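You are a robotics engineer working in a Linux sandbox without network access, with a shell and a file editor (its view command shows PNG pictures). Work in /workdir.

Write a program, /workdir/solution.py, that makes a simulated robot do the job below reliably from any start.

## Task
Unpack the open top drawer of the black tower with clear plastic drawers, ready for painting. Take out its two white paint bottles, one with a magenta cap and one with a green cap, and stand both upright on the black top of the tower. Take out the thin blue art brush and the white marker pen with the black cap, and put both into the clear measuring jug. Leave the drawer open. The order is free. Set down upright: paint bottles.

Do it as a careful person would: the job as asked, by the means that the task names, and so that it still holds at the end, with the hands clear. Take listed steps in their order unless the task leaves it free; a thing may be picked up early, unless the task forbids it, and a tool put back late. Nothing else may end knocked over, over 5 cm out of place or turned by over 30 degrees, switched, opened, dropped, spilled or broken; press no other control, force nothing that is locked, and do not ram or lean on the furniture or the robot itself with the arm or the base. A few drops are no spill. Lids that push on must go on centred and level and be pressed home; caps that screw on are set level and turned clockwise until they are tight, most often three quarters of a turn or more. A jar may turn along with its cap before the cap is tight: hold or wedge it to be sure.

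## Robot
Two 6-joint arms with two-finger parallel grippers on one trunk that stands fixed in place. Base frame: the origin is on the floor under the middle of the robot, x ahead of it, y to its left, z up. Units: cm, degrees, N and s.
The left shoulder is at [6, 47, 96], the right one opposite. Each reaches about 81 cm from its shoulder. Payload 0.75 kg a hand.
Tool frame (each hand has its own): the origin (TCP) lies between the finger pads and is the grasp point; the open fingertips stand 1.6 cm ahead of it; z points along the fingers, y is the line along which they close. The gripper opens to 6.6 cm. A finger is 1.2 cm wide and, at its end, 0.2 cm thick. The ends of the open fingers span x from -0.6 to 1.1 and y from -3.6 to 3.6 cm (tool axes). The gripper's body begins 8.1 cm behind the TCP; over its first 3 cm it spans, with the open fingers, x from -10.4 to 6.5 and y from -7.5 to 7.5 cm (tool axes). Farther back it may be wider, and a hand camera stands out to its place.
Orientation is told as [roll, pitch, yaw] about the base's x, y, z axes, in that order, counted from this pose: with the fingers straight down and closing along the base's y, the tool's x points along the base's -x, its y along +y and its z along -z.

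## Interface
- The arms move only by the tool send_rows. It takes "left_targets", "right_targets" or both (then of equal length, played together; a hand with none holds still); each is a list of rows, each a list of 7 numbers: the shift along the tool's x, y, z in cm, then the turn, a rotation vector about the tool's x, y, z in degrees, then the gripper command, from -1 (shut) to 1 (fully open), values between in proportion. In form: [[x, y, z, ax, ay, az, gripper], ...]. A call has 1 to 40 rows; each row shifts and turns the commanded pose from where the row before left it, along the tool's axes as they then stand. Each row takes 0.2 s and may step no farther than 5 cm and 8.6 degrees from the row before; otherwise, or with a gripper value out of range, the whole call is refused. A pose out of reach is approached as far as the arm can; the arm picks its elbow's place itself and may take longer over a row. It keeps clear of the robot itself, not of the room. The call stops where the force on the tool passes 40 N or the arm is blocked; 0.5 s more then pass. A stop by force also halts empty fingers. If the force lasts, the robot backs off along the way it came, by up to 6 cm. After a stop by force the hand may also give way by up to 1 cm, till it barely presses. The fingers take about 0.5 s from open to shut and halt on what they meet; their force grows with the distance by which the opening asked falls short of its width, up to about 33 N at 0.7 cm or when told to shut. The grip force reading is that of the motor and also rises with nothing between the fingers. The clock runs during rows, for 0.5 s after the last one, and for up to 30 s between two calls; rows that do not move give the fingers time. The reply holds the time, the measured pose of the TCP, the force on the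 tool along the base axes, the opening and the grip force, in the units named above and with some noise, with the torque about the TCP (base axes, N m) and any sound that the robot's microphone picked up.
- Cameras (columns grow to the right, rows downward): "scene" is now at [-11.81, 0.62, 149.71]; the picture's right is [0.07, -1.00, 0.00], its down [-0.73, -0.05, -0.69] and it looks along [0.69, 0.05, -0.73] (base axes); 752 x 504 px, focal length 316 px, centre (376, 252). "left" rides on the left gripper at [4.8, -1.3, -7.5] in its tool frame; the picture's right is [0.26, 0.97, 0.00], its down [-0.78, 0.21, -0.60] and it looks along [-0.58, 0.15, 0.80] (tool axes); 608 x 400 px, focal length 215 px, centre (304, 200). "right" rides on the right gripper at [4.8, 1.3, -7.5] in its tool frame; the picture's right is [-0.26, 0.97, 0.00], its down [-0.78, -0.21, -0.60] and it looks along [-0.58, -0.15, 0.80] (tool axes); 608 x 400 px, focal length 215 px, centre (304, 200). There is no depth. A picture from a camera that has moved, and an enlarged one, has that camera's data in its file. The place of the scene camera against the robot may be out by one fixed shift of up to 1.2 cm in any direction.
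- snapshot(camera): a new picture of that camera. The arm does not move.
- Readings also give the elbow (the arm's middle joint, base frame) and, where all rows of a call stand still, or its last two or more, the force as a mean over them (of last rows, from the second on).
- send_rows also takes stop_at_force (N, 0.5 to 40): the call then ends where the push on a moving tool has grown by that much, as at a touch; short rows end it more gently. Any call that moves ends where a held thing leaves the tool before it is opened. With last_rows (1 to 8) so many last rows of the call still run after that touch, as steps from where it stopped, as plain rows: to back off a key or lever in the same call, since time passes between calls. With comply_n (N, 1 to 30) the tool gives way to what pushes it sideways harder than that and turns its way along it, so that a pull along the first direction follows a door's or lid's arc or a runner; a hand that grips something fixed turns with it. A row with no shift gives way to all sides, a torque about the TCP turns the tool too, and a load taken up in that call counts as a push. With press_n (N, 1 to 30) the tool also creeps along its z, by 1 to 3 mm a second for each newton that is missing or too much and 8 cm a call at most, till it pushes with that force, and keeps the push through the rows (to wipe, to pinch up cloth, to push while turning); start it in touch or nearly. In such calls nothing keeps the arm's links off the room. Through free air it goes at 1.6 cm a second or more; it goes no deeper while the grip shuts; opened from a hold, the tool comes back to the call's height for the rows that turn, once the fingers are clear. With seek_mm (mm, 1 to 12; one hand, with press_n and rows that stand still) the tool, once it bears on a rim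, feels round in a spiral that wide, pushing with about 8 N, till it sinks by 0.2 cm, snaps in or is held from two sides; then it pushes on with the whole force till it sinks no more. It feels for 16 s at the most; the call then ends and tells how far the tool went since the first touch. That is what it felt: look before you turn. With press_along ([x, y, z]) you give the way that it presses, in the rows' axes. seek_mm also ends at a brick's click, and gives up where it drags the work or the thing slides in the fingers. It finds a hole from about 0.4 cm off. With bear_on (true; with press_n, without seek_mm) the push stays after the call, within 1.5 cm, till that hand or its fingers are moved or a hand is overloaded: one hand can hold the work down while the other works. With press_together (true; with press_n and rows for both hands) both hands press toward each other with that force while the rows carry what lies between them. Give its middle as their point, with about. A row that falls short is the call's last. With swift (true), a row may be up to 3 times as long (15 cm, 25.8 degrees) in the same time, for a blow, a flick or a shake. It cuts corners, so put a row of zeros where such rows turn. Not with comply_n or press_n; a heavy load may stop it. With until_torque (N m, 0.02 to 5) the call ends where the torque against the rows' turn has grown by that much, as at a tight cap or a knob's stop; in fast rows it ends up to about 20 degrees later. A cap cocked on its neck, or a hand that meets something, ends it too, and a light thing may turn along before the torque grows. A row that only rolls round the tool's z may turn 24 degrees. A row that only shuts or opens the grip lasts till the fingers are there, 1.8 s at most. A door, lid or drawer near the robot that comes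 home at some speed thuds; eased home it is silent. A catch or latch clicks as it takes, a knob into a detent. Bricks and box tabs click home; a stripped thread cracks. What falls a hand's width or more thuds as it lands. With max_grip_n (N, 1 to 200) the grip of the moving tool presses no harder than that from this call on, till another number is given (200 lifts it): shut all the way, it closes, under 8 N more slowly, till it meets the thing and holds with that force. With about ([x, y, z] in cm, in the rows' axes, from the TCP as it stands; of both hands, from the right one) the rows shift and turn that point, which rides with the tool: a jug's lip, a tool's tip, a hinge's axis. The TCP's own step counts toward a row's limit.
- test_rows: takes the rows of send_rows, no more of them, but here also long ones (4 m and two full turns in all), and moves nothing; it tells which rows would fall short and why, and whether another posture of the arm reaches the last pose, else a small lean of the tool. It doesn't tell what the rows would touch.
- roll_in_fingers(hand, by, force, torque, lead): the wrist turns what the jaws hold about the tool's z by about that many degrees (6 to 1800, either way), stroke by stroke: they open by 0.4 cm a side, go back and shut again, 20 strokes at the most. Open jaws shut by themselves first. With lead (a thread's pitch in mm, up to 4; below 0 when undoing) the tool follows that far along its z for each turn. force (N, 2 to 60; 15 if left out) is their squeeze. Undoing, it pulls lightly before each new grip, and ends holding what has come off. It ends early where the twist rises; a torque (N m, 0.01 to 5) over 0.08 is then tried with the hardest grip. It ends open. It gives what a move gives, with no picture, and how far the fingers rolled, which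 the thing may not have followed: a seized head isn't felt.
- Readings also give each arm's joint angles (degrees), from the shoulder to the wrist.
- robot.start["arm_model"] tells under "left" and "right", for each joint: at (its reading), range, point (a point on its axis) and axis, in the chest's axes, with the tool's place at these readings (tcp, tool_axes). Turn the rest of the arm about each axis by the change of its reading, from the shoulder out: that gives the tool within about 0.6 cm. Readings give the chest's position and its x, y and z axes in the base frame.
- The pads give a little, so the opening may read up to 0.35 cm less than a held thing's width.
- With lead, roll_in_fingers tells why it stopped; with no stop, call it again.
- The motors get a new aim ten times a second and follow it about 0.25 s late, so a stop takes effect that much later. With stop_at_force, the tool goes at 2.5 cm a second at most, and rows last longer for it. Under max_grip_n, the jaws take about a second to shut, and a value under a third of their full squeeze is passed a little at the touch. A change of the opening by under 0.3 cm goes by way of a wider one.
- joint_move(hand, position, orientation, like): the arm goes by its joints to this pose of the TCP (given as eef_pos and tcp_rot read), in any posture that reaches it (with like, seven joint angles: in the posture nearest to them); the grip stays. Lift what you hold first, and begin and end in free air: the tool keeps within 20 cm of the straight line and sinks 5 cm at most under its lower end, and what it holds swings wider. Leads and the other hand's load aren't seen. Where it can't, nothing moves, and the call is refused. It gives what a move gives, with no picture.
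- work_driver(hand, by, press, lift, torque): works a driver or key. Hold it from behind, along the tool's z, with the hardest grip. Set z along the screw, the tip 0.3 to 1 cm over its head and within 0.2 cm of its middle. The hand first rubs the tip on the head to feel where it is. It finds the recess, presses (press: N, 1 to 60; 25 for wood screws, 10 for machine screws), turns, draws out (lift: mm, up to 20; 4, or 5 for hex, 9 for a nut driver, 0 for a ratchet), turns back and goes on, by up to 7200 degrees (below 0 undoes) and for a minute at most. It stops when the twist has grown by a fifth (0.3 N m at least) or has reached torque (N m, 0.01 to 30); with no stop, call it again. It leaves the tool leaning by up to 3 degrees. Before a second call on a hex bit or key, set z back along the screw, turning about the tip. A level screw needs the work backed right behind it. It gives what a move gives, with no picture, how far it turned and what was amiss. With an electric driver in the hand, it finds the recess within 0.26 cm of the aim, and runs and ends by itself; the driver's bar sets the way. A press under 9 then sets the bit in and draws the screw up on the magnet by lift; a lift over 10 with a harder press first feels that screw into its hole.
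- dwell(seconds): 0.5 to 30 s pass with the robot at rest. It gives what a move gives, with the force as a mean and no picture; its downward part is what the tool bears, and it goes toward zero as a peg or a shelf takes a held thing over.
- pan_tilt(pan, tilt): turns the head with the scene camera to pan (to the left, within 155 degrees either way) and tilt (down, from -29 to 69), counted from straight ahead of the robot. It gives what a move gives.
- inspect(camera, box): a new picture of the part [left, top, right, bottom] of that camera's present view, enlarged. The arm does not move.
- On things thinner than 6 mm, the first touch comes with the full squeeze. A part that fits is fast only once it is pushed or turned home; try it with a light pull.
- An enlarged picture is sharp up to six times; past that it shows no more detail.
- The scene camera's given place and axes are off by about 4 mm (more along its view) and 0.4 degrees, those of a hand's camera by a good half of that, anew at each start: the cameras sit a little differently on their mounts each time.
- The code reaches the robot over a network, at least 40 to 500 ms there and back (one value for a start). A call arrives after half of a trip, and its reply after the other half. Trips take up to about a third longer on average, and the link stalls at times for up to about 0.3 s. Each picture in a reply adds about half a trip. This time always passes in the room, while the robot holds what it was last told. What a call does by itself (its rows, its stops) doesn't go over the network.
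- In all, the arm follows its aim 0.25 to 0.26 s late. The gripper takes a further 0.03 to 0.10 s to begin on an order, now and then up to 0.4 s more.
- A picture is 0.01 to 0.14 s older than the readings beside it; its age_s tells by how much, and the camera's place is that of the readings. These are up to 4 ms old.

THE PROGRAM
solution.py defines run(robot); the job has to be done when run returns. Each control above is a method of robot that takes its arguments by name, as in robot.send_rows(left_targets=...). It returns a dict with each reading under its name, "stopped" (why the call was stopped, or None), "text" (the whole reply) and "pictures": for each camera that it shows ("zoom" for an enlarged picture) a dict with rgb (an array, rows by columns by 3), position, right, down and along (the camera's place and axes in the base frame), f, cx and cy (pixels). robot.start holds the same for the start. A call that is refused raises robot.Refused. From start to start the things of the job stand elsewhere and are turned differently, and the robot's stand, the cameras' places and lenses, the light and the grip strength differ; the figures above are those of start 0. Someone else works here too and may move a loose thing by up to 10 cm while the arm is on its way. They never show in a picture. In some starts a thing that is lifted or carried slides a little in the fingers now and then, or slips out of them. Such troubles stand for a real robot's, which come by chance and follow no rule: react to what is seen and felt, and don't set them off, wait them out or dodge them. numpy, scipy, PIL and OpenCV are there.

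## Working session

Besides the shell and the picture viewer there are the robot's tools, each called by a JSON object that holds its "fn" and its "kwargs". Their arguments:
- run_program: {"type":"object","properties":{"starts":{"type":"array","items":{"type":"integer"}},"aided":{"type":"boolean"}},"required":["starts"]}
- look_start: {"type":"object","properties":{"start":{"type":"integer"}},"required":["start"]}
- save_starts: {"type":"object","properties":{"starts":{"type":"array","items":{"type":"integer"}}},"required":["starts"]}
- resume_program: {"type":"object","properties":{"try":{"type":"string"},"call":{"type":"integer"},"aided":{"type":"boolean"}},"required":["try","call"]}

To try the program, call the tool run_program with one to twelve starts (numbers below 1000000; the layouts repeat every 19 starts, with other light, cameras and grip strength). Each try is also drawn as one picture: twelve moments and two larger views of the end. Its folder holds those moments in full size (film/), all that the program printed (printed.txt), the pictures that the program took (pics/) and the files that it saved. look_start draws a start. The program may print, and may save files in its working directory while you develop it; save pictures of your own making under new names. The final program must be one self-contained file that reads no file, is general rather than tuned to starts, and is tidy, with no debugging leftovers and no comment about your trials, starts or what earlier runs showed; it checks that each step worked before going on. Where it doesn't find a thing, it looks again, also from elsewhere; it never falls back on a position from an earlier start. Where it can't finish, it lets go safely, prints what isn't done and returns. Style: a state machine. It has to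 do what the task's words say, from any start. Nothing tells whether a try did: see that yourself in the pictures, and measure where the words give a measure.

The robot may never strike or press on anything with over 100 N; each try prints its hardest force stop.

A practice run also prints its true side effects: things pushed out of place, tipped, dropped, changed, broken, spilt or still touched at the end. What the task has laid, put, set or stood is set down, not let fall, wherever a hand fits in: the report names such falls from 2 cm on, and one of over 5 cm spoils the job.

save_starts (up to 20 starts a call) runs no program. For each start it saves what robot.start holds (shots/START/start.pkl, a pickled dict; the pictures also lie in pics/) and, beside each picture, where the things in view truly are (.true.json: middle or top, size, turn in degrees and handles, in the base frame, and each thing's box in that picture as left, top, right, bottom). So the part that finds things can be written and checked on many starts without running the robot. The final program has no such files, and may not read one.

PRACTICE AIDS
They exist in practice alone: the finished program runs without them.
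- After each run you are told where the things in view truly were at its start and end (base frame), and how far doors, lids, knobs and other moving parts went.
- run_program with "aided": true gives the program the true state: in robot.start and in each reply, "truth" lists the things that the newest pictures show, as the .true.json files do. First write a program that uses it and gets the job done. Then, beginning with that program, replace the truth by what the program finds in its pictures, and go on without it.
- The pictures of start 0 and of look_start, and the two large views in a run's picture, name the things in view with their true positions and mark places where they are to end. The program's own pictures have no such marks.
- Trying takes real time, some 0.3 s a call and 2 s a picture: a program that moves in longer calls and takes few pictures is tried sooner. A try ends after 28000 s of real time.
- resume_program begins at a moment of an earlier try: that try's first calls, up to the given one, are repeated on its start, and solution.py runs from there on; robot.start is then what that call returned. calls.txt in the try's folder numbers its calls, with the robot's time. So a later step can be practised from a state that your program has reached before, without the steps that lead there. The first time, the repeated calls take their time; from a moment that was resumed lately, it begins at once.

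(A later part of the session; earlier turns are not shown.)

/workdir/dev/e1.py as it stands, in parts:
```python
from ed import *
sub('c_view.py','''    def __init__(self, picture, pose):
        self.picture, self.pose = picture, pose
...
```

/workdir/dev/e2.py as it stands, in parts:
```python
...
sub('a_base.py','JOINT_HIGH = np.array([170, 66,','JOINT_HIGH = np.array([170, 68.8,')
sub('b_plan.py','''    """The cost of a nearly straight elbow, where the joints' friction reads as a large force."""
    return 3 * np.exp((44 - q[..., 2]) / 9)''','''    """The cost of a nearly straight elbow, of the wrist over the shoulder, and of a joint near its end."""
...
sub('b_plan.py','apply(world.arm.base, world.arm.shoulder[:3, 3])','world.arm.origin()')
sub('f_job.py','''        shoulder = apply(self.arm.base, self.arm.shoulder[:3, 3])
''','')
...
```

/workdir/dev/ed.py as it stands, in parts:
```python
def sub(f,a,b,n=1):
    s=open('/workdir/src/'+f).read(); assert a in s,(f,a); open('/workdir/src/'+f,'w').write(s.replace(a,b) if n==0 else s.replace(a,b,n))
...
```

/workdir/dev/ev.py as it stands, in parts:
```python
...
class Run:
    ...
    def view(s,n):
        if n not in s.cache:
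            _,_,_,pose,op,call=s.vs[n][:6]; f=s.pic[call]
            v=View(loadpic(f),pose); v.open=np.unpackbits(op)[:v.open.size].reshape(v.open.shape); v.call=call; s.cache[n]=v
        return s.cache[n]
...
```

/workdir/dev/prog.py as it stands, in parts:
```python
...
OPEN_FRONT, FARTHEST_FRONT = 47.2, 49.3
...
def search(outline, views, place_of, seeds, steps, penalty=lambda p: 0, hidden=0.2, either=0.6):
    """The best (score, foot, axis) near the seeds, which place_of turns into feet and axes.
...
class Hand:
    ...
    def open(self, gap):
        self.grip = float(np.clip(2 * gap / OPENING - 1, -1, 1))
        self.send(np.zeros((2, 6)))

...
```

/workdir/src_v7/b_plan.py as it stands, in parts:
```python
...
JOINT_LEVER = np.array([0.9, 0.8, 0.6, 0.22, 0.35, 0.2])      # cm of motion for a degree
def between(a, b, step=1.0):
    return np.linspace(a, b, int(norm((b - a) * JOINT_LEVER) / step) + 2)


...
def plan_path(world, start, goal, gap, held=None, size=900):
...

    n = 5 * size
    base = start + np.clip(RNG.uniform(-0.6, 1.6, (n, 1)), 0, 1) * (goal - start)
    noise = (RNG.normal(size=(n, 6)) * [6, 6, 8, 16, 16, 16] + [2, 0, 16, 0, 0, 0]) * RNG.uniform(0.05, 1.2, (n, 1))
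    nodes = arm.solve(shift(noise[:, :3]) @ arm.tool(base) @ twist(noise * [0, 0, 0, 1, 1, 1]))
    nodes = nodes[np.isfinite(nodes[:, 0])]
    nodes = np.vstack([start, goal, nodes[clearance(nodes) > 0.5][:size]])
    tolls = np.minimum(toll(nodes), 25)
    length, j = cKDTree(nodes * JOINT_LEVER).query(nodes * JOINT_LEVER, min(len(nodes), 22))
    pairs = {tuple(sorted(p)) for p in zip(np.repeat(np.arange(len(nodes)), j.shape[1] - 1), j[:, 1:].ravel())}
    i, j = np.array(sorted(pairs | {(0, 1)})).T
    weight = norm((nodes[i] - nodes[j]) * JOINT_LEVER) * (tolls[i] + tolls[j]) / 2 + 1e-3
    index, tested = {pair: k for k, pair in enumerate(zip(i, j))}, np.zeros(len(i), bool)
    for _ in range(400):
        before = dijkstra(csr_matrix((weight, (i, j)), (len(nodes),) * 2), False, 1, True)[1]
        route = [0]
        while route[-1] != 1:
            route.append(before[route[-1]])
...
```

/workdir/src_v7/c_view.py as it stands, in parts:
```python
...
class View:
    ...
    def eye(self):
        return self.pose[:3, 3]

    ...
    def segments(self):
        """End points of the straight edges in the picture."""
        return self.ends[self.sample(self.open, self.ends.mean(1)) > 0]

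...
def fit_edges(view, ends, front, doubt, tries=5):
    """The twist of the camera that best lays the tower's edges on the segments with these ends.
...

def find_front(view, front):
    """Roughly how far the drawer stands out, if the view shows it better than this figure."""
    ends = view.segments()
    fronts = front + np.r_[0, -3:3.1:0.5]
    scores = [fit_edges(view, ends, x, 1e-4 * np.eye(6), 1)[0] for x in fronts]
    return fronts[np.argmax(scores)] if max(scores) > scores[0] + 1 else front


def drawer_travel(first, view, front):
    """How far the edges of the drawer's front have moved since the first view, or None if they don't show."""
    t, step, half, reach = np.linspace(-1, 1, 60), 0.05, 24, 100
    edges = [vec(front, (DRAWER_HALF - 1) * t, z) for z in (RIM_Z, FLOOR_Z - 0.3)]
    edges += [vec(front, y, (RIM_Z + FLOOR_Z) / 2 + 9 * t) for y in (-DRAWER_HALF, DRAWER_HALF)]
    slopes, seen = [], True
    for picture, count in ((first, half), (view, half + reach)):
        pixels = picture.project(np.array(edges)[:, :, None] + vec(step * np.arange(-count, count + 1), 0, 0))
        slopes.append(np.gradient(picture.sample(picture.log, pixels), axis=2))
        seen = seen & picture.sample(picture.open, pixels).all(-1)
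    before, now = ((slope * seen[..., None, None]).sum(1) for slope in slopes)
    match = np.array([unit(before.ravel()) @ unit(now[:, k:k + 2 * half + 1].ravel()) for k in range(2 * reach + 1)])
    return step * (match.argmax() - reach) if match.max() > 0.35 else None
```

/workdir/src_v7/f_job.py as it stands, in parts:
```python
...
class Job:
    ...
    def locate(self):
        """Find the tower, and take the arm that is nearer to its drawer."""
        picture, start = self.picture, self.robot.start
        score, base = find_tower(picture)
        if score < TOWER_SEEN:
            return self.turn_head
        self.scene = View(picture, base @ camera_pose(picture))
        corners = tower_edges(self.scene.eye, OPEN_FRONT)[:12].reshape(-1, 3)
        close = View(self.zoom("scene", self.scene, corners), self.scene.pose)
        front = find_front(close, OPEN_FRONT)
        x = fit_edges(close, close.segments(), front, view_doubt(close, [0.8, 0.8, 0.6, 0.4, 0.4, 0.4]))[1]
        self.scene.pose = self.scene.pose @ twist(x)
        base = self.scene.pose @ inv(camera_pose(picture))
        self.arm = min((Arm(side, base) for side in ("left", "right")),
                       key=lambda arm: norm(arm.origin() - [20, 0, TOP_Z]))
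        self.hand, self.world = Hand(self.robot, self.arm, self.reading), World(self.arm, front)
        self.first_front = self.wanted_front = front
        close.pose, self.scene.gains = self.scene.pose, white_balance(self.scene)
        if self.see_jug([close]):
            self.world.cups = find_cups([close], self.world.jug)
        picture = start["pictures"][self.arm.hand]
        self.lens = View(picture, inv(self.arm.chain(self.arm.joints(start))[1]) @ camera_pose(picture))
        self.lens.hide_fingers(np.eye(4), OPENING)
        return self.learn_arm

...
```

{"fn": "run_program", "kwargs": {"starts": [242,243,244,245,246,247,248,249,250,251,252,253]}}

```text
start 242: the program ran to its end; ended at 328 s after 137 calls; force stops 0; side effects: none; picture: runs/031_start242/film.png
truly, at the start (base frame, cm): magenta paint bottle middle [32.4, 10.1, 73.9], turned 51.0 degrees; sea green paint bottle middle [44.0, 36.3, 73.9], turned -154.0 degrees; art brush middle [49.4, 10.0, 67.0], turned 82.0 degrees; measuring jug middle [55.8, -0.3, 95.2], turned -68.0 degrees; marker pen middle [34.7, 20.5, 67.5], turned 135.0 degrees; lid middle [32.4, 10.1, 80.8], turned 51.0 degrees
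truly, at the end (base frame, cm): magenta paint bottle middle [64.2, 14.1, 95.4], turned 140.0 degrees; plastic drawer tower top top [66.0, -2.3, 88.0], turned -135.0 degrees; sea green paint bottle middle [44.8, -2.3, 95.4], turned 65.0 degrees; art brush middle [51.5, 4.0, 99.4], turned 167.0 degrees; measuring jug middle [55.8, -0.3, 95.2], turned -68.0 degrees; marker pen middle [57.1, 0.9, 95.0], turned 50.0 degrees; lid middle [44.8, -2.3, 102.2], turned 65.0 degrees; lid middle [64.2, 14.1, 102.2], turned 140.0 degrees; marker cap middle [54.6, 0.4, 90.7], turned 50.0 degrees; tower's top drawer middle [45.8, 17.8, 72.9], slid to 27.67 (shut 0.0, open 30.4)
truly, parts that move: tower's top drawer slides from 0 (shut) to 304 (open) mm: 280 at the start, 276.7 to 280 on the way, 276.7 at the end; tower's second drawer slides from 0 (shut) to 304 (open) mm: 0 at the start, 0 to 0 on the way, 0 at the end
All four things are in their places.

start 243: the program ran to its end; ended at 477 s after 186 calls; force stops 0; side effects: none; picture: runs/031_start243/film.png
truly, at the start (base frame, cm): magenta paint bottle middle [40.1, 3.3, 73.9], turned 44.0 degrees; sea green paint bottle middle [45.9, 34.3, 73.9], turned 68.0 degrees; art brush middle [50.8, 11.1, 67.0], turned -15.0 degrees; measuring jug middle [49.8, -2.0, 95.2], turned -173.0 degrees; marker pen middle [34.7, 20.5, 67.5], turned 135.0 degrees
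truly, at the end (base frame, cm): magenta paint bottle middle [63.5, 11.8, 95.4], turned 85.0 degrees; plastic drawer tower top top [66.0, -2.3, 88.0], turned -135.0 degrees; sea green paint bottle middle [67.1, 19.1, 95.4], turned -59.0 degrees; art brush middle [51.3, -4.1, 97.9], turned -52.0 degrees; measuring jug middle [49.8, -2.0, 95.2], turned -173.0 degrees; marker pen middle [52.6, -3.4, 95.1], turned 20.0 degrees; lid middle [67.1, 19.1, 102.2], turned -59.0 degrees; lid middle [63.5, 11.8, 102.2], turned 85.0 degrees; tower's top drawer middle [45.6, 18.0, 72.9], slid to 27.97 (shut 0.0, open 30.4); marker cap middle [51.4, -1.4, 90.6], turned 20.0 degrees
truly, parts that move: tower's top drawer slides from 0 (shut) to 304 (open) mm: 280 at the start, 278.1 to 296.7 on the way, 279.7 at the end; tower's second drawer slides from 0 (shut) to 304 (open) mm: 0 at the start, 0 to 0 on the way, 0 at the end
All four things are in their places.

start 244: the program ran to its end; ended at 314 s after 129 calls; force stops 0; side effects: none; picture: runs/031_start244/film.png
truly, at the start (base frame, cm): magenta paint bottle middle [38.5, 7.2, 73.9], turned 10.0 degrees; plastic drawer tower top top [66.0, -2.3, 88.0], turned -135.0 degrees; sea green paint bottle middle [46.7, 37.1, 73.9], turned -157.0 degrees; art brush middle [52.8, 14.0, 67.0], turned 151.0 degrees; measuring jug middle [64.6, 12.3, 95.2], turned -152.0 degrees; marker pen middle [34.7, 20.5, 67.5], turned 135.0 degrees; lid middle [38.5, 7.2, 80.8], turned 10.0 degrees
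truly, at the end (base frame, cm): magenta paint bottle middle [48.5, -2.4, 95.4], turned 48.0 degrees; sea green paint bottle middle [53.5, 3.9, 95.4], turned 95.0 degrees; art brush middle [66.8, 11.4, 97.7], turned -62.0 degrees; measuring jug middle [64.6, 12.3, 95.2], turned -152.0 degrees; marker pen middle [68.2, 13.1, 95.1], turned 63.0 degrees; lid middle [53.5, 3.9, 102.2], turned 95.0 degrees; lid middle [48.5, -2.4, 102.2], turned 48.0 degrees; tower's top drawer middle [45.7, 17.9, 72.9], slid to 27.8 (shut 0.0, open 30.4); marker cap middle [65.9, 12.6, 90.6], turned 63.0 degrees
truly, parts that move: tower's top drawer slides from 0 (shut) to 304 (open) mm: 280 at the start, 277.9 to 280 on the way, 278 at the end; tower's second drawer slides from 0 (shut) to 304 (open) mm: 0 at the start, 0 to 0 on the way, 0 at the end
All four things are in their places.

start 245: the program ran to its end; ended at 310 s after 133 calls; force stops 0; side effects: none; picture: runs/031_start245/film.png
truly, at the start (base frame, cm): magenta paint bottle middle [35.8, 6.4, 73.9], turned -33.0 degrees; sea green paint bottle middle [47.0, 19.4, 73.9], turned 11.0 degrees; art brush middle [57.8, 13.5, 67.0], turned -154.0 degrees; measuring jug middle [56.5, 2.6, 95.2], turned 174.0 degrees; marker pen middle [34.7, 20.5, 67.5], turned 135.0 degrees; lid middle [35.8, 6.4, 80.8], turned -33.0 degrees
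truly, at the end (base frame, cm): magenta paint bottle middle [65.2, 15.1, 95.4], turned 55.0 degrees; sea green paint bottle middle [47.2, -3.1, 95.4], turned -12.0 degrees; art brush middle [57.5, 0.6, 97.7], turned -91.0 degrees; measuring jug middle [56.5, 2.6, 95.2], turned 175.0 degrees; marker pen middle [60.3, 2.4, 94.9], turned 53.0 degrees; lid middle [47.2, -3.1, 102.2], turned -12.0 degrees; lid middle [65.2, 15.1, 102.2], turned 55.0 degrees; marker cap middle [57.5, 2.6, 90.6], turned 53.0 degrees; tower's top drawer middle [45.8, 17.8, 72.9], slid to 27.69 (shut 0.0, open 30.4)
truly, parts that move: tower's top drawer slides from 0 (shut) to 304 (open) mm: 280 at the start, 276.9 to 280 on the way, 276.9 at the end; tower's second drawer slides from 0 (shut) to 304 (open) mm: 0 at the start, 0 to 0 on the way, 0 at the end; tower's third drawer slides from 0 (shut) to 304 (open) mm: 0 at the start, 0 to 0 on the way, 0 at the end
All four things are in their places.

start 246: the program ran to its end; ended at 363 s after 135 calls; force stops 0; side effects: none; picture: runs/031_start246/film.png
truly, at the start (base frame, cm): magenta paint bottle middle [42.5, 12.9, 73.9], turned 63.0 degrees; plastic drawer tower top top [66.0, -2.3, 88.0], turned -135.0 degrees; sea green paint bottle middle [54.3, 22.8, 73.9], turned -60.0 degrees; art brush middle [40.6, 5.4, 67.0], turned 127.0 degrees; measuring jug middle [50.7, -0.9, 95.2], turned -60.0 degrees; marker pen middle [34.7, 20.5, 67.5], turned 135.0 degrees; lid middle [42.5, 12.9, 80.8], turned 63.0 degrees
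truly, at the end (base frame, cm): magenta paint bottle middle [62.3, 9.5, 95.4], turned 96.0 degrees; plastic drawer tower top top [66.0, -2.3, 88.0], turned -135.0 degrees; sea green paint bottle middle [66.7, 17.0, 95.4], turned -122.0 degrees; art brush middle [50.2, -1.5, 97.7], turned -80.0 degrees; measuring jug middle [50.7, -0.9, 95.2], turned -60.0 degrees; marker pen middle [51.6, -1.2, 95.2], turned 52.0 degrees; lid middle [66.7, 17.0, 102.2], turned -122.0 degrees; lid middle [62.3, 9.5, 102.2], turned 96.0 degrees; marker cap middle [49.6, -0.3, 90.6], turned 52.0 degrees; tower's top drawer middle [45.9, 17.8, 72.9], slid to 27.59 (shut 0.0, open 30.4)
truly, parts that move: tower's top drawer slides from 0 (shut) to 304 (open) mm: 280 at the start, 275.6 to 280 on the way, 275.9 at the end; tower's second drawer slides from 0 (shut) to 304 (open) mm: 0 at the start, 0 to 0 on the way, 0 at the end
All four things are in their places.

start 247: the program ran to its end; ended at 535 s after 178 calls; force stops 0; side effects: none; picture: runs/031_start247/film.png
truly, at the start (base frame, cm): magenta paint bottle middle [37.8, 4.4, 73.9], turned -125.0 degrees; plastic drawer tower top top [66.0, -2.3, 88.0], turned -135.0 degrees; sea green paint bottle middle [47.9, 33.7, 73.9], turned 80.0 degrees; art brush middle [50.1, 23.3, 67.0], turned 133.0 degrees; measuring jug middle [63.2, 10.8, 95.2], turned -33.0 degrees; marker pen middle [34.7, 20.5, 67.5], turned 135.0 degrees
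truly, at the end (base frame, cm): magenta paint bottle middle [51.6, -1.9, 95.4], turned -29.0 degrees; sea green paint bottle middle [44.8, -2.2, 95.4], turned 5.0 degrees; art brush middle [63.8, 11.1, 97.7], turned -7.0 degrees; measuring jug middle [63.2, 10.8, 95.2], turned -33.0 degrees; marker pen middle [63.1, 9.9, 95.1], turned 34.0 degrees; marker cap middle [61.8, 11.8, 90.6], turned 34.0 degrees; lid middle [44.8, -2.2, 102.2], turned 5.0 degrees; tower's top drawer middle [45.8, 17.9, 72.9], slid to 27.76 (shut 0.0, open 30.4); lid middle [51.6, -1.9, 102.2], turned -29.0 degrees
truly, parts that move: tower's top drawer slides from 0 (shut) to 304 (open) mm: 280 at the start, 277.4 to 280.1 on the way, 277.6 at the end; tower's second drawer slides from 0 (shut) to 304 (open) mm: 0 at the start, 0 to 0 on the way, 0 at the end
take: the fingers have missed the art brush
All four things are in their places.

start 248: the program ran to its end; ended at 493 s after 185 calls; force stops 0; side effects: none; picture: runs/031_start248/film.png
truly, at the start (base frame, cm): magenta paint bottle middle [44.2, -28.7, 73.9], turned -67.0 degrees; plastic drawer tower top top [55.0, -48.3, 88.0], turned -180.0 degrees; sea green paint bottle middle [63.0, -22.3, 73.9], turned -117.0 degrees; art brush middle [55.5, -19.8, 67.0], turned 90.0 degrees; measuring jug middle [47.1, -41.8, 95.2], turned 9.0 degrees; marker pen middle [49.1, -10.0, 67.5], turned 90.0 degrees; spare paper cup middle [54.0, -57.0, 91.6], turned -130.0 degrees; lid middle [44.2, -28.7, 80.8], turned -67.0 degrees
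truly, at the end (base frame, cm): magenta paint bottle middle [43.7, -60.2, 95.4], turned -19.0 degrees; sea green paint bottle middle [65.8, -38.8, 95.4], turned -113.0 degrees; art brush middle [41.3, -44.5, 99.5], turned -161.0 degrees; measuring jug middle [47.1, -41.8, 95.2], turned 9.0 degrees; marker pen middle [45.5, -41.9, 93.3], turned -145.0 degrees; marker cap middle [47.5, -44.8, 97.0], turned -145.0 degrees; lid middle [65.8, -38.8, 102.2], turned -113.0 degrees; lid middle [43.7, -60.2, 102.2], turned -19.0 degrees
truly, parts that move: tower's top drawer slides from 0 (shut) to 304 (open) mm: 280 at the start, 279.3 to 298.7 on the way, 279.3 at the end; tower's second drawer slides from 0 (shut) to 304 (open) mm: 0 at the start, 0 to 0 on the way, 0 at the end
All four things are in their places.

start 249: the program ran to its end; ended at 369 s after 141 calls; force stops 0; side effects: none; picture: runs/031_start249/film.png
truly, at the start (base frame, cm): magenta paint bottle middle [42.9, 5.9, 73.9], turned -29.0 degrees; sea green paint bottle middle [42.4, 35.3, 73.9], turned 2.0 degrees; art brush middle [54.0, 14.2, 67.0], turned 108.0 degrees; measuring jug middle [50.4, 0.2, 95.2], turned -121.0 degrees; marker pen middle [34.7, 20.5, 67.5], turned 135.0 degrees; lid middle [42.4, 35.3, 80.8], turned 2.0 degrees
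truly, at the end (base frame, cm): magenta paint bottle middle [66.1, 16.4, 95.4], turned -12.0 degrees; plastic drawer tower top top [66.0, -2.3, 88.0], turned -135.0 degrees; sea green paint bottle middle [46.0, -2.3, 95.4], turned -132.0 degrees; art brush middle [57.6, 2.5, 97.8], turned -86.0 degrees; measuring jug middle [57.5, 3.1, 95.2], turned -120.0 degrees; marker pen middle [60.0, 3.5, 95.1], turned 53.0 degrees; lid middle [66.1, 16.4, 102.2], turned -12.0 degrees; tower's top drawer middle [45.8, 17.8, 72.9], slid to 27.67 (shut 0.0, open 30.4); lid middle [46.0, -2.3, 102.2], turned -132.0 degrees; marker cap middle [57.9, 4.7, 90.6], turned 53.0 degrees
truly, parts that move: tower's top drawer slides from 0 (shut) to 304 (open) mm: 280 at the start, 276.7 to 280 on the way, 276.7 at the end; tower's second drawer slides from 0 (shut) to 304 (open) mm: 0 at the start, 0 to 0 on the way, 0 at the end
carry: stopped in row 8 (left hand): the held thing left the tool; the commanded pose is now the measured one
All four things are in their places.

start 250: the program ran to its end; ended at 480 s after 187 calls; force stops 0; side effects: none; picture: runs/031_start250/film.png
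truly, at the start (base frame, cm): magenta paint bottle middle [37.5, 12.2, 73.9], turned 127.0 degrees; plastic drawer tower top top [66.0, -2.3, 88.0], turned -135.0 degrees; sea green paint bottle middle [44.0, 35.8, 73.9], turned 176.0 degrees; art brush middle [53.3, 16.5, 67.0], turned -13.0 degrees; measuring jug middle [56.9, 4.3, 95.2], turned -139.0 degrees; marker pen middle [34.7, 20.5, 67.5], turned 135.0 degrees; lid middle [44.0, 35.8, 80.8], turned 176.0 degrees; lid middle [37.5, 12.2, 80.8], turned 127.0 degrees
truly, at the end (base frame, cm): magenta paint bottle middle [66.0, 16.0, 95.4], turned -167.0 degrees; plastic drawer tower top top [66.0, -2.3, 88.0], turned -135.0 degrees; sea green paint bottle middle [45.5, -2.9, 95.4], turned 51.0 degrees; art brush middle [59.7, 4.6, 97.7], turned -30.0 degrees; measuring jug middle [56.9, 4.3, 95.2], turned -139.0 degrees; marker pen middle [57.1, 3.6, 95.1], turned 27.0 degrees; lid middle [66.0, 16.0, 102.2], turned -167.0 degrees; tower's top drawer middle [45.5, 18.1, 72.9], slid to 28.08 (shut 0.0, open 30.4); marker cap middle [58.6, 5.4, 90.5], turned 27.0 degrees; lid middle [45.5, -2.9, 102.2], turned 51.0 degrees
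truly, parts that move: tower's top drawer slides from 0 (shut) to 304 (open) mm: 280 at the start, 279.3 to 300.7 on the way, 280.8 at the end; tower's second drawer slides from 0 (shut) to 304 (open) mm: 0 at the start, 0 to 0 on the way, 0 at the end
All four things are in their places.

start 251: the program ran to its end; ended at 324 s after 125 calls; force stops 0; side effects: none; picture: runs/031_start251/film.png
truly, at the start (base frame, cm): magenta paint bottle middle [24.7, 18.5, 73.9], turned 21.0 degrees; plastic drawer tower top top [66.0, -2.3, 88.0], turned -135.0 degrees; sea green paint bottle middle [57.6, 22.3, 73.9], turned 57.0 degrees; art brush middle [47.3, 12.0, 67.0], turned 122.0 degrees; measuring jug middle [61.9, 13.2, 95.2], turned -141.0 degrees; marker pen middle [34.7, 20.5, 67.5], turned 135.0 degrees; lid middle [24.7, 18.5, 80.8], turned 21.0 degrees
truly, at the end (base frame, cm): magenta paint bottle middle [49.5, -2.4, 95.4], turned 140.0 degrees; sea green paint bottle middle [52.5, 4.2, 95.4], turned 33.0 degrees; art brush middle [63.4, 12.2, 97.7], turned -67.0 degrees; measuring jug middle [62.0, 13.2, 95.2], turned -141.0 degrees; marker pen middle [65.0, 13.6, 95.1], turned 63.0 degrees; lid middle [52.5, 4.2, 102.2], turned 33.0 degrees; marker cap middle [62.8, 14.2, 90.6], turned 63.0 degrees; lid middle [49.5, -2.4, 102.2], turned 140.0 degrees; tower's top drawer middle [45.6, 18.0, 72.9], slid to 27.93 (shut 0.0, open 30.4)
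truly, parts that move: tower's top drawer slides from 0 (shut) to 304 (open) mm: 280 at the start, 279.2 to 280 on the way, 279.3 at the end; tower's second drawer slides from 0 (shut) to 304 (open) mm: 0 at the start, 0 to 0 on the way, 0 at the end
All four things are in their places.

start 252: the program ran to its end; ended at 365 s after 143 calls; force stops 0; side effects: none; picture: runs/031_start252/film.png
truly, at the start (base frame, cm): magenta paint bottle middle [37.1, 5.9, 73.9], turned 170.0 degrees; sea green paint bottle middle [40.5, 31.3, 73.9], turned -37.0 degrees; art brush middle [57.1, 18.0, 67.0], turned 148.0 degrees; measuring jug middle [55.4, -0.6, 95.2], turned -135.0 degrees; marker pen middle [34.7, 20.5, 67.5], turned 135.0 degrees; lid middle [40.5, 31.3, 80.8], turned -37.0 degrees; lid middle [37.1, 5.9, 80.8], turned 170.0 degrees
truly, at the end (base frame, cm): magenta paint bottle middle [65.5, 12.5, 95.4], turned -116.0 degrees; plastic drawer tower top top [66.0, -2.3, 88.0], turned -135.0 degrees; sea green paint bottle middle [44.7, -2.3, 95.4], turned -177.0 degrees; art brush middle [57.8, -0.8, 97.7], turned -45.0 degrees; measuring jug middle [55.4, -0.6, 95.2], turned -134.0 degrees; marker pen middle [58.3, 0.4, 95.0], turned 50.0 degrees; lid middle [65.5, 12.5, 102.2], turned -116.0 degrees; lid middle [44.7, -2.3, 102.2], turned -177.0 degrees; tower's top drawer middle [45.7, 17.9, 72.9], slid to 27.85 (shut 0.0, open 30.4); marker cap middle [55.8, -0.2, 90.7], turned 50.0 degrees
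truly, parts that move: tower's top drawer slides from 0 (shut) to 304 (open) mm: 280 at the start, 278.5 to 280 on the way, 278.5 at the end; tower's second drawer slides from 0 (shut) to 304 (open) mm: 0 at the start, 0 to 0 on the way, 0 at the end
All four things are in their places.

start 253: the program ran to its end; ended at 380 s after 157 calls; force stops 0; side effects: none; picture: runs/031_start253/film.png
truly, at the start (base frame, cm): magenta paint bottle middle [39.5, 5.6, 73.9], turned 175.0 degrees; plastic drawer tower top top [66.0, -2.3, 88.0], turned -135.0 degrees; sea green paint bottle middle [54.8, 29.8, 73.9], turned 98.0 degrees; art brush middle [50.9, 22.6, 67.0], turned -37.0 degrees; measuring jug middle [57.7, 2.2, 95.2], turned -101.0 degrees; marker pen middle [34.7, 20.5, 67.5], turned 135.0 degrees; lid middle [39.5, 5.6, 80.8], turned 175.0 degrees
truly, at the end (base frame, cm): magenta paint bottle middle [64.7, 14.8, 95.4], turned -135.0 degrees; sea green paint bottle middle [47.3, -2.8, 95.4], turned 24.0 degrees; art brush middle [58.9, 2.1, 97.8], turned -50.0 degrees; measuring jug middle [57.7, 2.2, 95.2], turned -101.0 degrees; marker pen middle [59.7, 2.4, 95.2], turned 54.0 degrees; lid middle [64.7, 14.8, 102.2], turned -135.0 degrees; lid middle [47.3, -2.8, 102.2], turned 24.0 degrees; tower's top drawer middle [45.8, 17.9, 72.9], slid to 27.73 (shut 0.0, open 30.4); marker cap middle [57.5, 3.1, 90.6], turned 54.0 degrees
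truly, parts that move: tower's top drawer slides from 0 (shut) to 304 (open) mm: 280 at the start, 277.3 to 280.1 on the way, 277.3 at the end; tower's second drawer slides from 0 (shut) to 304 (open) mm: 0 at the start, 0 to 0 on the way, 0 at the end
All four things are in their places.
```

```bash
cd /workdir/dev; grep -v "calibrate" ../runs/031_start249/trace.txt | cut -c1-200 | tail -75
```

```text
[102]    end check_load tcp [  9.98   0.29 107.02] q [-42.3  36.9  48.3  18.2  45.9 157.7] gap 1.73 front 47.2 cpu 1.7 held [1.16 0.08 0.7 ] [-0.9   0.01  0.44]
[102] == set_down marker pen
[107]    end set_down tcp [ 13.47   1.68 108.45] q [-43.6  28.1  59.9  19.6  44.6 155.6] gap 3.22 front 47.2 cpu 0.0
[107] == survey marker pen
[111]    find_jug jug [27, 28] 0.71 [10.15  0.67 88.  ] [np.int64(106), np.int64(216), np.int64(180)]
[111]    find_lying magenta 66.5 [27, 28] 0.24 [ 32.15 -13.47  69.1 ] [ 1.   -0.01  0.  ]
[111]    find_upright magenta 66.5 [27, 28] 0.25 [10.48 10.54 66.5 ] [0. 0. 1.]
[111]    find_lying magenta 88.0 [27, 28] 0.66 [ -0.22 -15.06  90.6 ] [0.99 0.16 0.  ]
[111]    find_upright magenta 88.0 [27, 28] 0.95 [ 13.05 -13.33  88.  ] [0. 0. 1.]
[111]    find_lying green p 66.5 [27, 28] 0.24 [ 32.47 -13.59  69.1 ] [1.   0.01 0.  ]
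[111]    find_upright green p 66.5 [27, 28] 0.40 [ 9.92  9.95 66.5 ] [0. 0. 1.]
[111]    find_lying green p 88.0 [27, 28] 0.57 [14.39 14.22 90.6 ] [-0.74 -0.67  0.  ]
[111]    find_upright green p 88.0 [27, 28] 0.96 [14.2  14.11 88.  ] [0. 0. 1.]
[111]    find_lying marker  66.5 [27, 28] 0.31 [ 9.51  0.27 67.45] [0.01 1.   0.  ]
[111]    find_lying marker  88.0 [27, 28] 0.32 [ 16.9  -13.99  88.95] [-0.94 -0.33  0.  ]
[111]    find_in_jug marker  [27, 28] 0.68 [  5.78  -0.57 100.44] [ 0.43  0.13 -0.89]
[111]    find_lying art bru 66.5 [27, 28] 0.97 [10.51  1.78 66.95] [ 0.88 -0.47  0.  ]
[111]    end survey tcp [ 44.99  -9.51 105.42] q [ -4.8   0.7  92.9 -23.2  88.   58. ] gap 6.58 front 47.2 cpu 4.9
[111] == approach art brush
[111]    best_grasp [ 1.   15.5  62.    0.2   0.13  3.32  0.04] cost 4.3
[113]    end approach tcp [26.97 -6.39 74.07] q [-22.1  43.7  92.5 -40.9  32.5 -97.8] gap 4.2 front 47.2 cpu 3.1
[113] == take_aim art brush
[114]    find_near art bru [29] 0.85 [10.46  1.7  66.95] [ 0.89 -0.46  0.  ]
[114]    find_lying art bru 66.5 [29] 0.77 [10.27  1.51 66.95] [ 0.9  -0.45  0.  ]
[114]    end take_aim tcp [26.94 -6.24 74.01] q [-22.1  43.7  92.5 -40.9  32.5 -97.8] gap 4.2 front 47.2 cpu 0.6
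[114] == take art brush
[120]    touch True from 69.28 to 68.14 tips 66.53
[122]    end take tcp [24.75 -5.49 70.69] q [-24.2  50.3  86.9 -41.6  29.9 -98.7] gap 0.7 front 47.2 cpu 0.0 held [13.35 -0.    8.41] [-0.88 -0.   -0.47]
[122] == carry art brush
[122]    best_put [ 0.74 -0.58 -2.98 -0.12  0.09  0.85] cost 4.2
[123]    end carry tcp [ 22.92  -5.39 102.99] q [-33.8  17.5  79.7   9.7  48.4 -12.5] gap 0.66 front 47.2 cpu 1.7 held [13.35 -0.    8.41] [-0.88 -0.   -0.47]
[123] == check_load art brush
[125]    find_held art bru [30, 31] 0.61 [27.72 -4.96 88.34] [-0.4  -0.07  0.91]
[125]    find_jug jug [30, 31] 0.63 [ 9.98  0.47 88.  ] [np.int64(104)]
[125]    find_upright magenta 88.0 [30, 31] 0.49 [ 12.91 -13.3   88.  ] [0. 0. 1.]
[125]    find_upright green p 88.0 [30, 31] 0.85 [14.2 14.2 88. ] [0. 0. 1.]
[125]    end check_load tcp [ 23.06  -5.47 102.93] q [-33.8  17.5  79.7   9.7  48.4 -12.5] gap 0.66 front 47.2 cpu 1.5 held [12.36  0.15  9.06] [-0.87 -0.01 -0.5 ]
[125] == carry art brush
[125]    best_put [ 0.61 -0.7  -3.49 -0.14  0.13  1.03] cost 4.6
[126]    end carry tcp [ 15.64  -2.12 120.83] q [-34.8  18.   60.9  -4.4  34.9   8.6] gap 0.66 front 47.2 cpu 1.4 held [12.36  0.15  9.06] [-0.87 -0.01 -0.5 ]
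[126] == check_load art brush
[128]    find_held art bru [32, 33] 0.70 [ 12.75  -3.99 105.09] [0.1  0.11 0.99]
[128]    find_jug jug [32, 33] 0.57 [10.03  0.55 88.  ] [np.int64(158), np.int64(106), np.int64(180)]
[128]    find_upright magenta 88.0 [32, 33] 0.84 [ 13.67 -12.5   88.  ] [0. 0. 1.]
[128]    find_upright green p 88.0 [32, 33] 0.85 [14.16 14.16 88.  ] [0. 0. 1.]
[128]    end check_load tcp [ 15.64  -2.12 120.83] q [-34.8  18.   60.9  -4.4  34.9   8.6] gap 0.66 front 47.2 cpu 1.6 held [13.38  0.18  8.97] [-0.87 -0.01 -0.49]
[128] == carry art brush
[128]    best_put [  0.61  -0.72 -10.31  -0.09   0.13   0.39] cost 3.6
[129]    end carry tcp [ 12.36  -0.52 108.76] q [-34.8  27.5  63.2 -16.1  34.3  21.7] gap 0.66 front 47.2 cpu 1.3 held [13.38  0.18  8.97] [-0.87 -0.01 -0.49]
[129] == check_load art brush
[131]    find_held art bru [34, 35] 0.65 [11.99 -1.95 92.76] [-0.06  0.09  0.99]
[131]    find_jug jug [34, 35] 0.56 [ 9.94  0.54 88.  ] [np.int64(106), np.int64(268), np.int64(158)]
[131]    find_upright magenta 88.0 [34, 35] 0.37 [ 13.71 -12.54  88.  ] [0. 0. 1.]
[131]    find_upright green p 88.0 [34, 35] 0.85 [14.16 14.16 88.  ] [0. 0. 1.]
[131]    end check_load tcp [ 12.37  -0.56 108.79] q [-34.8  27.5  63.2 -16.1  34.3  21.7] gap 0.66 front 47.2 cpu 1.5 held [13.34  0.3   8.99] [-0.87 -0.02 -0.49]
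[131] == set_down art brush
[137]    end set_down tcp [ 16.38  -0.38 109.99] q [-34.1  18.7  74.6 -18.5  32.2  24.2] gap 2.18 front 47.2 cpu 0.0
[137] == survey art brush
[141]    find_jug jug [36, 37] 0.72 [10.19  0.76 88.  ] [np.int64(106), np.int64(162), np.int64(216)]
[141]    find_lying magenta 66.5 [36, 37] 0.25 [ 31.94 -12.46  69.1 ] [ 1.   -0.05  0.  ]
[141]    find_upright magenta 66.5 [36, 37] 0.26 [ 9.66  9.81 66.5 ] [0. 0. 1.]
[141]    find_lying magenta 88.0 [36, 37] 0.66 [  0.01 -15.6   90.6 ] [0.98 0.2  0.  ]
[141]    find_upright magenta 88.0 [36, 37] 0.95 [ 13.05 -13.32  88.  ] [0. 0. 1.]
[141]    find_lying green p 66.5 [36, 37] 0.25 [ 31.98 -12.47  69.1 ] [ 1.   -0.05  0.  ]
[141]    find_upright green p 66.5 [36, 37] 0.46 [ 9.6   9.69 66.5 ] [0. 0. 1.]
[141]    find_lying green p 88.0 [36, 37] 0.56 [14.38 14.44 90.6 ] [-0.72 -0.69  0.  ]
[141]    find_upright green p 88.0 [36, 37] 0.97 [14.32 14.17 88.  ] [0. 0. 1.]
[141]    find_lying marker  66.5 [36, 37] 0.31 [ 9.05  0.22 67.45] [0.04 1.   0.  ]
[141]    find_lying marker  88.0 [36, 37] 0.34 [  6.74 -18.06  88.95] [0.96 0.29 0.  ]
[141]    find_in_jug marker  [36, 37] 0.74 [  6.    -0.48 100.35] [ 0.45  0.12 -0.89]
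[141]    find_lying art bru 66.5 [36, 37] 0.18 [45.79 11.57 66.95] [-0.04 -1.    0.  ]
[141]    find_lying art bru 88.0 [36, 37] 0.31 [-21.47 -19.79  88.45] [1.   0.03 0.  ]
[141]    find_in_jug art bru [36, 37] 0.71 [12.68 -1.75 88.9 ] [-0.34  0.41  0.85]
[141]    end survey tcp [ 45.26  -8.82 106.24] q [ -6.   -1.   93.1 -22.6  87.8  54.8] gap 6.58 front 46.85 cpu 5.5
[141] PRINT All four things are in their places.
```

View /workdir/runs/031_start249/film.png

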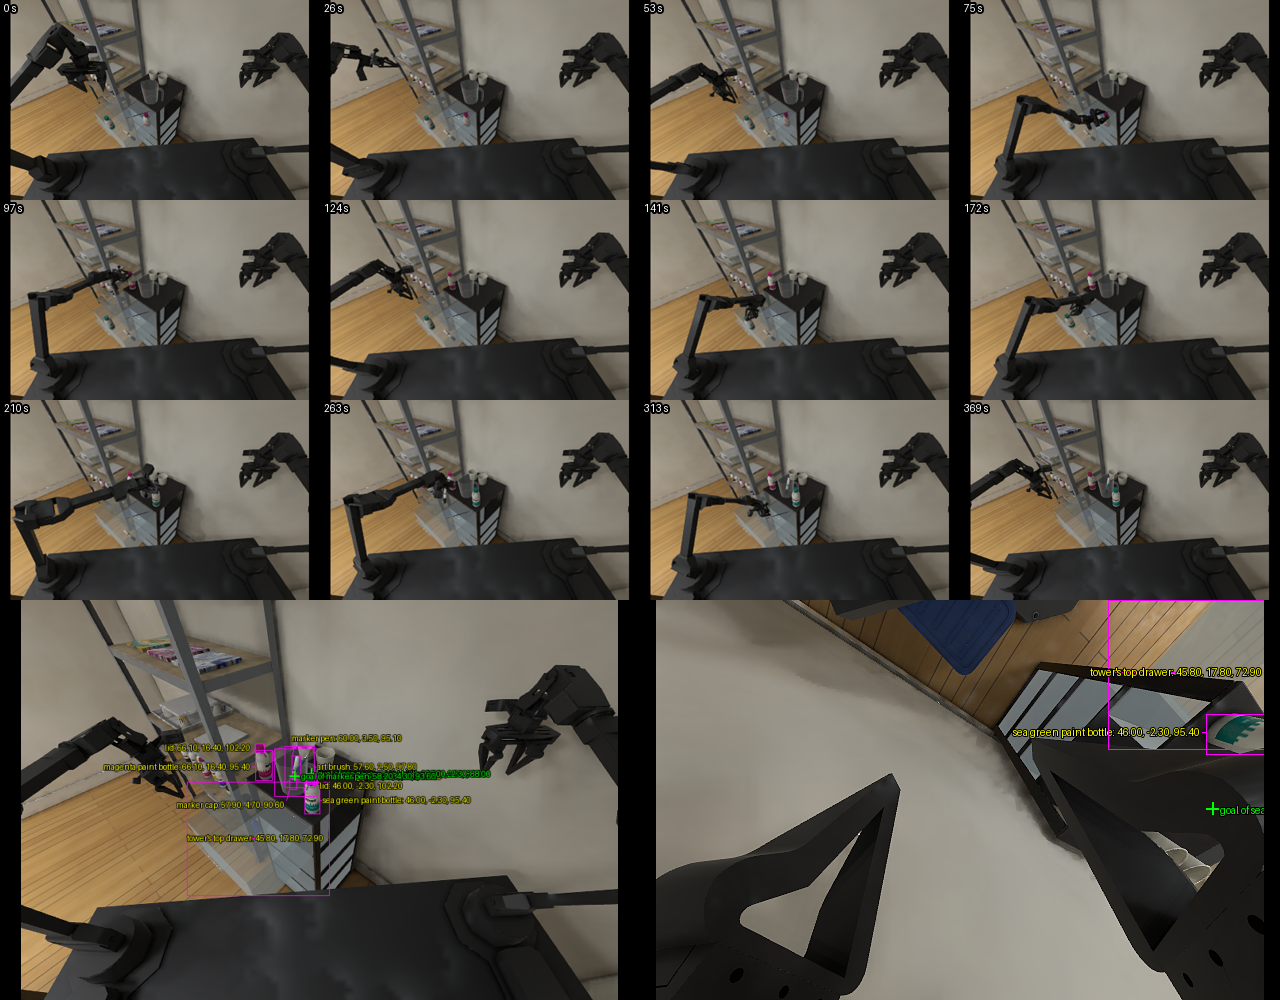

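```bash
cd /workdir/dev; cat > unused.py <<'EOF'
import ast,collections,re
src=open('prog.py').read(); t=ast.parse(src)
loads=collections.Counter(); stores=collections.defaultdict(list)
for n in ast.walk(t):
    if isinstance(n,ast.Name): (loads.update([n.id]) if isinstance(n.ctx,ast.Load) else stores[n.id].append(n.lineno))
    elif isinstance(n,ast.Attribute): (loads.update([n.attr]) if isinstance(n.ctx,ast.Load) else stores[n.attr].append(n.lineno))
    elif isinstance(n,(ast.FunctionDef,ast.ClassDef)): stores[n.name].append(n.lineno)
    elif isinstance(n,ast.alias): stores[n.asname or n.name].append(0)
print('never read:',{k:v for k,v in stores.items() if not loads[k] and k!='_'})
for f in ast.walk(t):
    if isinstance(f,ast.FunctionDef):
        L={n.id for n in ast.walk(f) if isinstance(n,ast.Name) and isinstance(n.ctx,ast.Load)}
        S={n.id for n in ast.walk(f) if isinstance(n,ast.Name) and isinstance(n.ctx,ast.Store)}|{a.arg for a in f.args.args}
        u=S-L-{'_','self'}
        if u: print(f.name,f.lineno,u)
print('long',[i+1 for i,l in enumerate(src.split('\n')) if len(l)>120])
print([l for l in src.split('\n') if re.search(r'\bopen\(.[a-z/]|truth|start \d|debug|TODO',l)])
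EOF
python3 unused.py; grep -v "calibrate\|find_jug\|magenta\|green p\|find_in_jug\|88.0 \[" ../runs/031_start247/trace.txt | cut -c1-200 | sed -n '/== approach art/,$p' | head -70
```

```text
never read: {'__init__': [169, 263, 475, 678, 1201, 1281]}
plan_path 359 {'length'}
long []
['    def open(self, gap):', '            self.hand.open(self.hand.gap + (2.6 if self.kind.bottle else 1.5))', '        self.hand.open(gap)']
[104] == approach art brush
[104]    best_grasp [ 0.   15.5  78.    0.36  0.05  3.4   0.06] cost 4.7
[106]    end approach tcp [35.44 -6.9  74.29] q [-24.7  34.1 107.2  -5.6  30.3  28.9] gap 4.29 front 47.150000000000006 cpu 3.1
[106] == take_aim art brush
[107]    find_near art bru [26] 0.99 [18.47 -6.4  66.9 ] [ 1.   -0.04  0.  ]
[107]    find_lying art bru 66.5 [26] 0.98 [18.5  -6.4  66.95] [ 1.   -0.04  0.  ]
[107]    end take_aim tcp [35.53 -6.92 74.24] q [-24.7  34.1 107.2  -5.6  30.3  28.9] gap 4.29 front 47.150000000000006 cpu 0.5
[107] == take art brush
[113]    touch True from 69.23 to 68.09 tips 66.37
[115]    end take tcp [35.08 -6.84 74.65] q [-25.1  33.5 107.6  -5.5  28.9  28.5] gap 0.0 front 47.150000000000006 cpu 0.1
[115] PRINT take: the fingers have missed the art brush
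[115] == recover art brush
[115]    end recover tcp [35.08 -6.84 74.65] q [-25.1  33.5 107.6  -5.5  28.9  28.5] gap 0.0 front 47.150000000000006 cpu 0.0
[115] == survey art brush
[119]    find_lying marker  66.5 [27, 28] 0.30 [ 9.24  0.49 67.45] [0.02 1.   0.  ]
[119]    find_lying art bru 66.5 [27, 28] 0.97 [15.94 -9.57 66.95] [ 0.96 -0.27  0.  ]
[119]    end survey tcp [ 45.    -6.58 105.43] q [-11.5  -5.4  98.8 -16.6  83.8  48.8] gap 6.61 front 47.1 cpu 4.3
[119] == approach art brush
[119]    best_grasp [ 0.   15.5  94.    0.53 -0.8   3.23 -0.13] cost 23.0
[119]    best_detour [ 1.    5.62 79.17  0.25  0.77  3.4   0.05] cost 11.5
[122]    end approach tcp [23.13 -9.83 73.96] q [ -30.4   51.    73.5   14.4   40.9 -156.5] gap 4.3 front 47.1 cpu 14.3
[122] == take_aim art brush
[123]    find_near art bru [29] 0.99 [15.91 -9.65 66.98] [ 0.96 -0.28  0.  ]
[123]    find_lying art bru 66.5 [29] 0.99 [15.93 -9.68 66.95] [ 0.96 -0.28  0.  ]
[123]    end take_aim tcp [23.01 -9.78 73.96] q [ -30.4   51.    73.5   14.4   40.9 -156.5] gap 4.3 front 47.1 cpu 0.5
[123] == take art brush
[129]    touch True from 69.77 to 68.28 tips 66.07
[133]    touch True from 68.28 to 67.95 tips 66.11
[135]    end take tcp [ 21.51 -10.99  70.53] q [ -29.5   57.9   67.    14.2   39.3 -155.8] gap 0.42 front 47.1 cpu 0.1 held [5.35 0.   2.26] [-0.98 -0.   -0.19]
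[135] == lay_down art brush
[137]    end lay_down tcp [23.45  5.81 68.93] q [ -45.1   51.7   85.    12.2   26.  -145.3] gap 0.42 front 47.1 cpu 0.7 held [5.35 0.   2.26] [-0.98 -0.   -0.19]
[137] == release art brush
[141]    touch True from 68.93 to 67.85 tips 66.19 foot [18.74  9.19 66.73]
[145]    end release tcp [24.91  5.78 74.42] q [ -45.1   42.3   91.    11.2   29.5 -144.5] gap 1.92 front 47.1 cpu 0.0
[145] == survey art brush
[149]    find_lying marker  66.5 [30, 31] 0.29 [ 9.1   0.89 67.45] [0.03 1.   0.  ]
[149]    find_lying art bru 66.5 [30, 31] 0.92 [19.32  8.55 66.95] [ 0.76 -0.64  0.  ]
[149]    end survey tcp [ 43.64   2.47 109.66] q [-35.7  -8.9  92.9  -0.5  88.9  14.6] gap 6.55 front 46.95 cpu 6.5
[149] == approach art brush
[149]    best_grasp [ 0.   15.5  70.    0.   -0.01  3.4  -0.01] cost 3.5
[151]    end approach tcp [32.87 -2.57 74.34] q [-24.8  37.  103.1 -28.7  36.5  85.7] gap 4.25 front 46.95 cpu 3.6
[151] == take_aim art brush
[152]    find_near art bru [32] 0.93 [19.33  8.58 66.86] [ 0.77 -0.64  0.  ]
[152]    find_lying art bru 66.5 [32] 0.92 [19.36  8.58 66.95] [ 0.77 -0.64  0.  ]
[152]    end take_aim tcp [32.93 -2.61 74.21] q [-24.8  37.  103.1 -28.7  36.5  85.7] gap 4.25 front 46.95 cpu 0.7
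[152] == take art brush
[158]    touch True from 69.23 to 68.01 tips 66.33
[160]    end take tcp [31.58 -1.68 70.99] q [-26.6  42.6 100.4 -31.6  32.8  87.2] gap 0.65 front 46.95 cpu 0.1 held [-14.61   0.     6.73] [ 0.94  0.   -0.34]
[160] == carry art brush
[160]    best_put [ 0.92  0.17 17.04 -0.22 -0.11  0.31] cost 3.2
[161]    end carry tcp [ 24.9   -9.71 102.76] q [-37.2  18.6  80.7  39.7  54.5 131.1] gap 0.65 front 46.95 cpu 1.8 held [-14.61   0.     6.73] [ 0.94  0.   -0.34]
[161] == check_load art brush
[163]    find_held art bru [33, 34] 0.57 [30.96 -6.92 88.32] [-0.42 -0.25  0.87]
[163]    end check_load tcp [ 25.    -9.74 102.74] q [-37.2  18.6  80.7  39.7  54.5 131.1] gap 0.65 front 46.95 cpu 1.8 held [-14.47  -0.19   6.47] [ 0.95 -0.   -0.32]
[163] == carry art brush
[163]    best_put [ 0.74  0.5  17.9  -0.19 -0.11  0.78] cost 3.2
[164]    end carry tcp [ 17.16  -7.17 121.05] q [-40.5  17.3  66.8  59.2  35.9 128.4] gap 0.65 front 46.95 cpu 1.3 held [-14.47  -0.19   6.47] [ 0.95 -0.   -0.32]
[164] == check_load art brush
[166]    find_held art bru [35, 36] 0.61 [ 15.68 -10.67 105.44] [0.02 0.16 0.99]
[166]    end check_load tcp [ 17.18  -7.2  121.01] q [-40.5  17.3  66.8  59.2  35.9 128.4] gap 0.65 front 46.95 cpu 1.7 held [-14.55  -0.09   6.72] [ 0.94 -0.01 -0.33]
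[166] == carry art brush
[166]    best_put [ 0.73  0.5  19.67 -0.17 -0.13  0.52] cost 2.8
[167]    end carry tcp [ 14.89  -5.35 109.07] q [-40.9  23.8  71.5  50.2  34.  123.5] gap 0.65 front 46.95 cpu 0.9 held [-14.55  -0.09   6.72] [ 0.94 -0.01 -0.33]
[167] == check_load art brush
[169]    find_held art bru [37, 38] 0.61 [14.61 -5.6  93.49] [-0.07 -0.05  1.  ]
[169]    end check_load tcp [ 14.83  -5.36 109.26] q [-40.9  23.8  71.5  50.2  34.  123.5] gap 0.65 front 46.95 cpu 1.8 held [-14.04  -0.4    7.17] [ 0.93  0.01 -0.36]
[169] == set_down art brush
[174]    end set_down tcp [ 18.47  -3.04 110.17] q [-43.4  16.5  79.4  49.6  37.1 122. ] gap 2.15 front 46.95 cpu 0.0
[174] == survey art brush
[178]    find_lying marker  66.5 [39, 40] 0.30 [ 9.15  0.45 67.45] [0.02 1.   0.  ]
```

```bash
cd /workdir/dev; python3 - <<'EOF'
from ed import *
sub('b_plan.py','''    length, j = cKDTree(nodes * JOINT_LEVER).query(nodes * JOINT_LEVER, min(len(nodes), 22))
''','''    j = cKDTree(nodes * JOINT_LEVER).query(nodes * JOINT_LEVER, min(len(nodes), 22))[1]
''')
between('c_view.py','def find_front(view, front):','def drawer_travel','''def find_front(view):
    """Roughly how far the drawer stands out. The tower was fitted with OPEN_FRONT, which counts in its favour."""
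    ends = view.segments()
    fronts = OPEN_FRONT + np.arange(-3, 3.1, 0.5)
    return max(fronts, key=lambda x: fit_edges(view, ends, x, 1e-4 * np.eye(6), 1)[0] + (x == OPEN_FRONT))


''')
sub('f_job.py','find_front(close, OPEN_FRONT)','find_front(close)')
EOF
python3 build.py; python3 unused.py; python3 -c "
import numpy as np
print([x==47.2 for x in 47.2+np.arange(-3,3.1,.5)])"
```

```text
1682 lines
never read: {'__init__': [169, 263, 475, 678, 1200, 1280]}
long []
['    def open(self, gap):', '            self.hand.open(self.hand.gap + (2.6 if self.kind.bottle else 1.5))', '        self.hand.open(gap)']
[np.False_, np.False_, np.False_, np.False_, np.False_, np.False_, np.True_, np.False_, np.False_, np.False_, np.False_, np.False_, np.False_]
```

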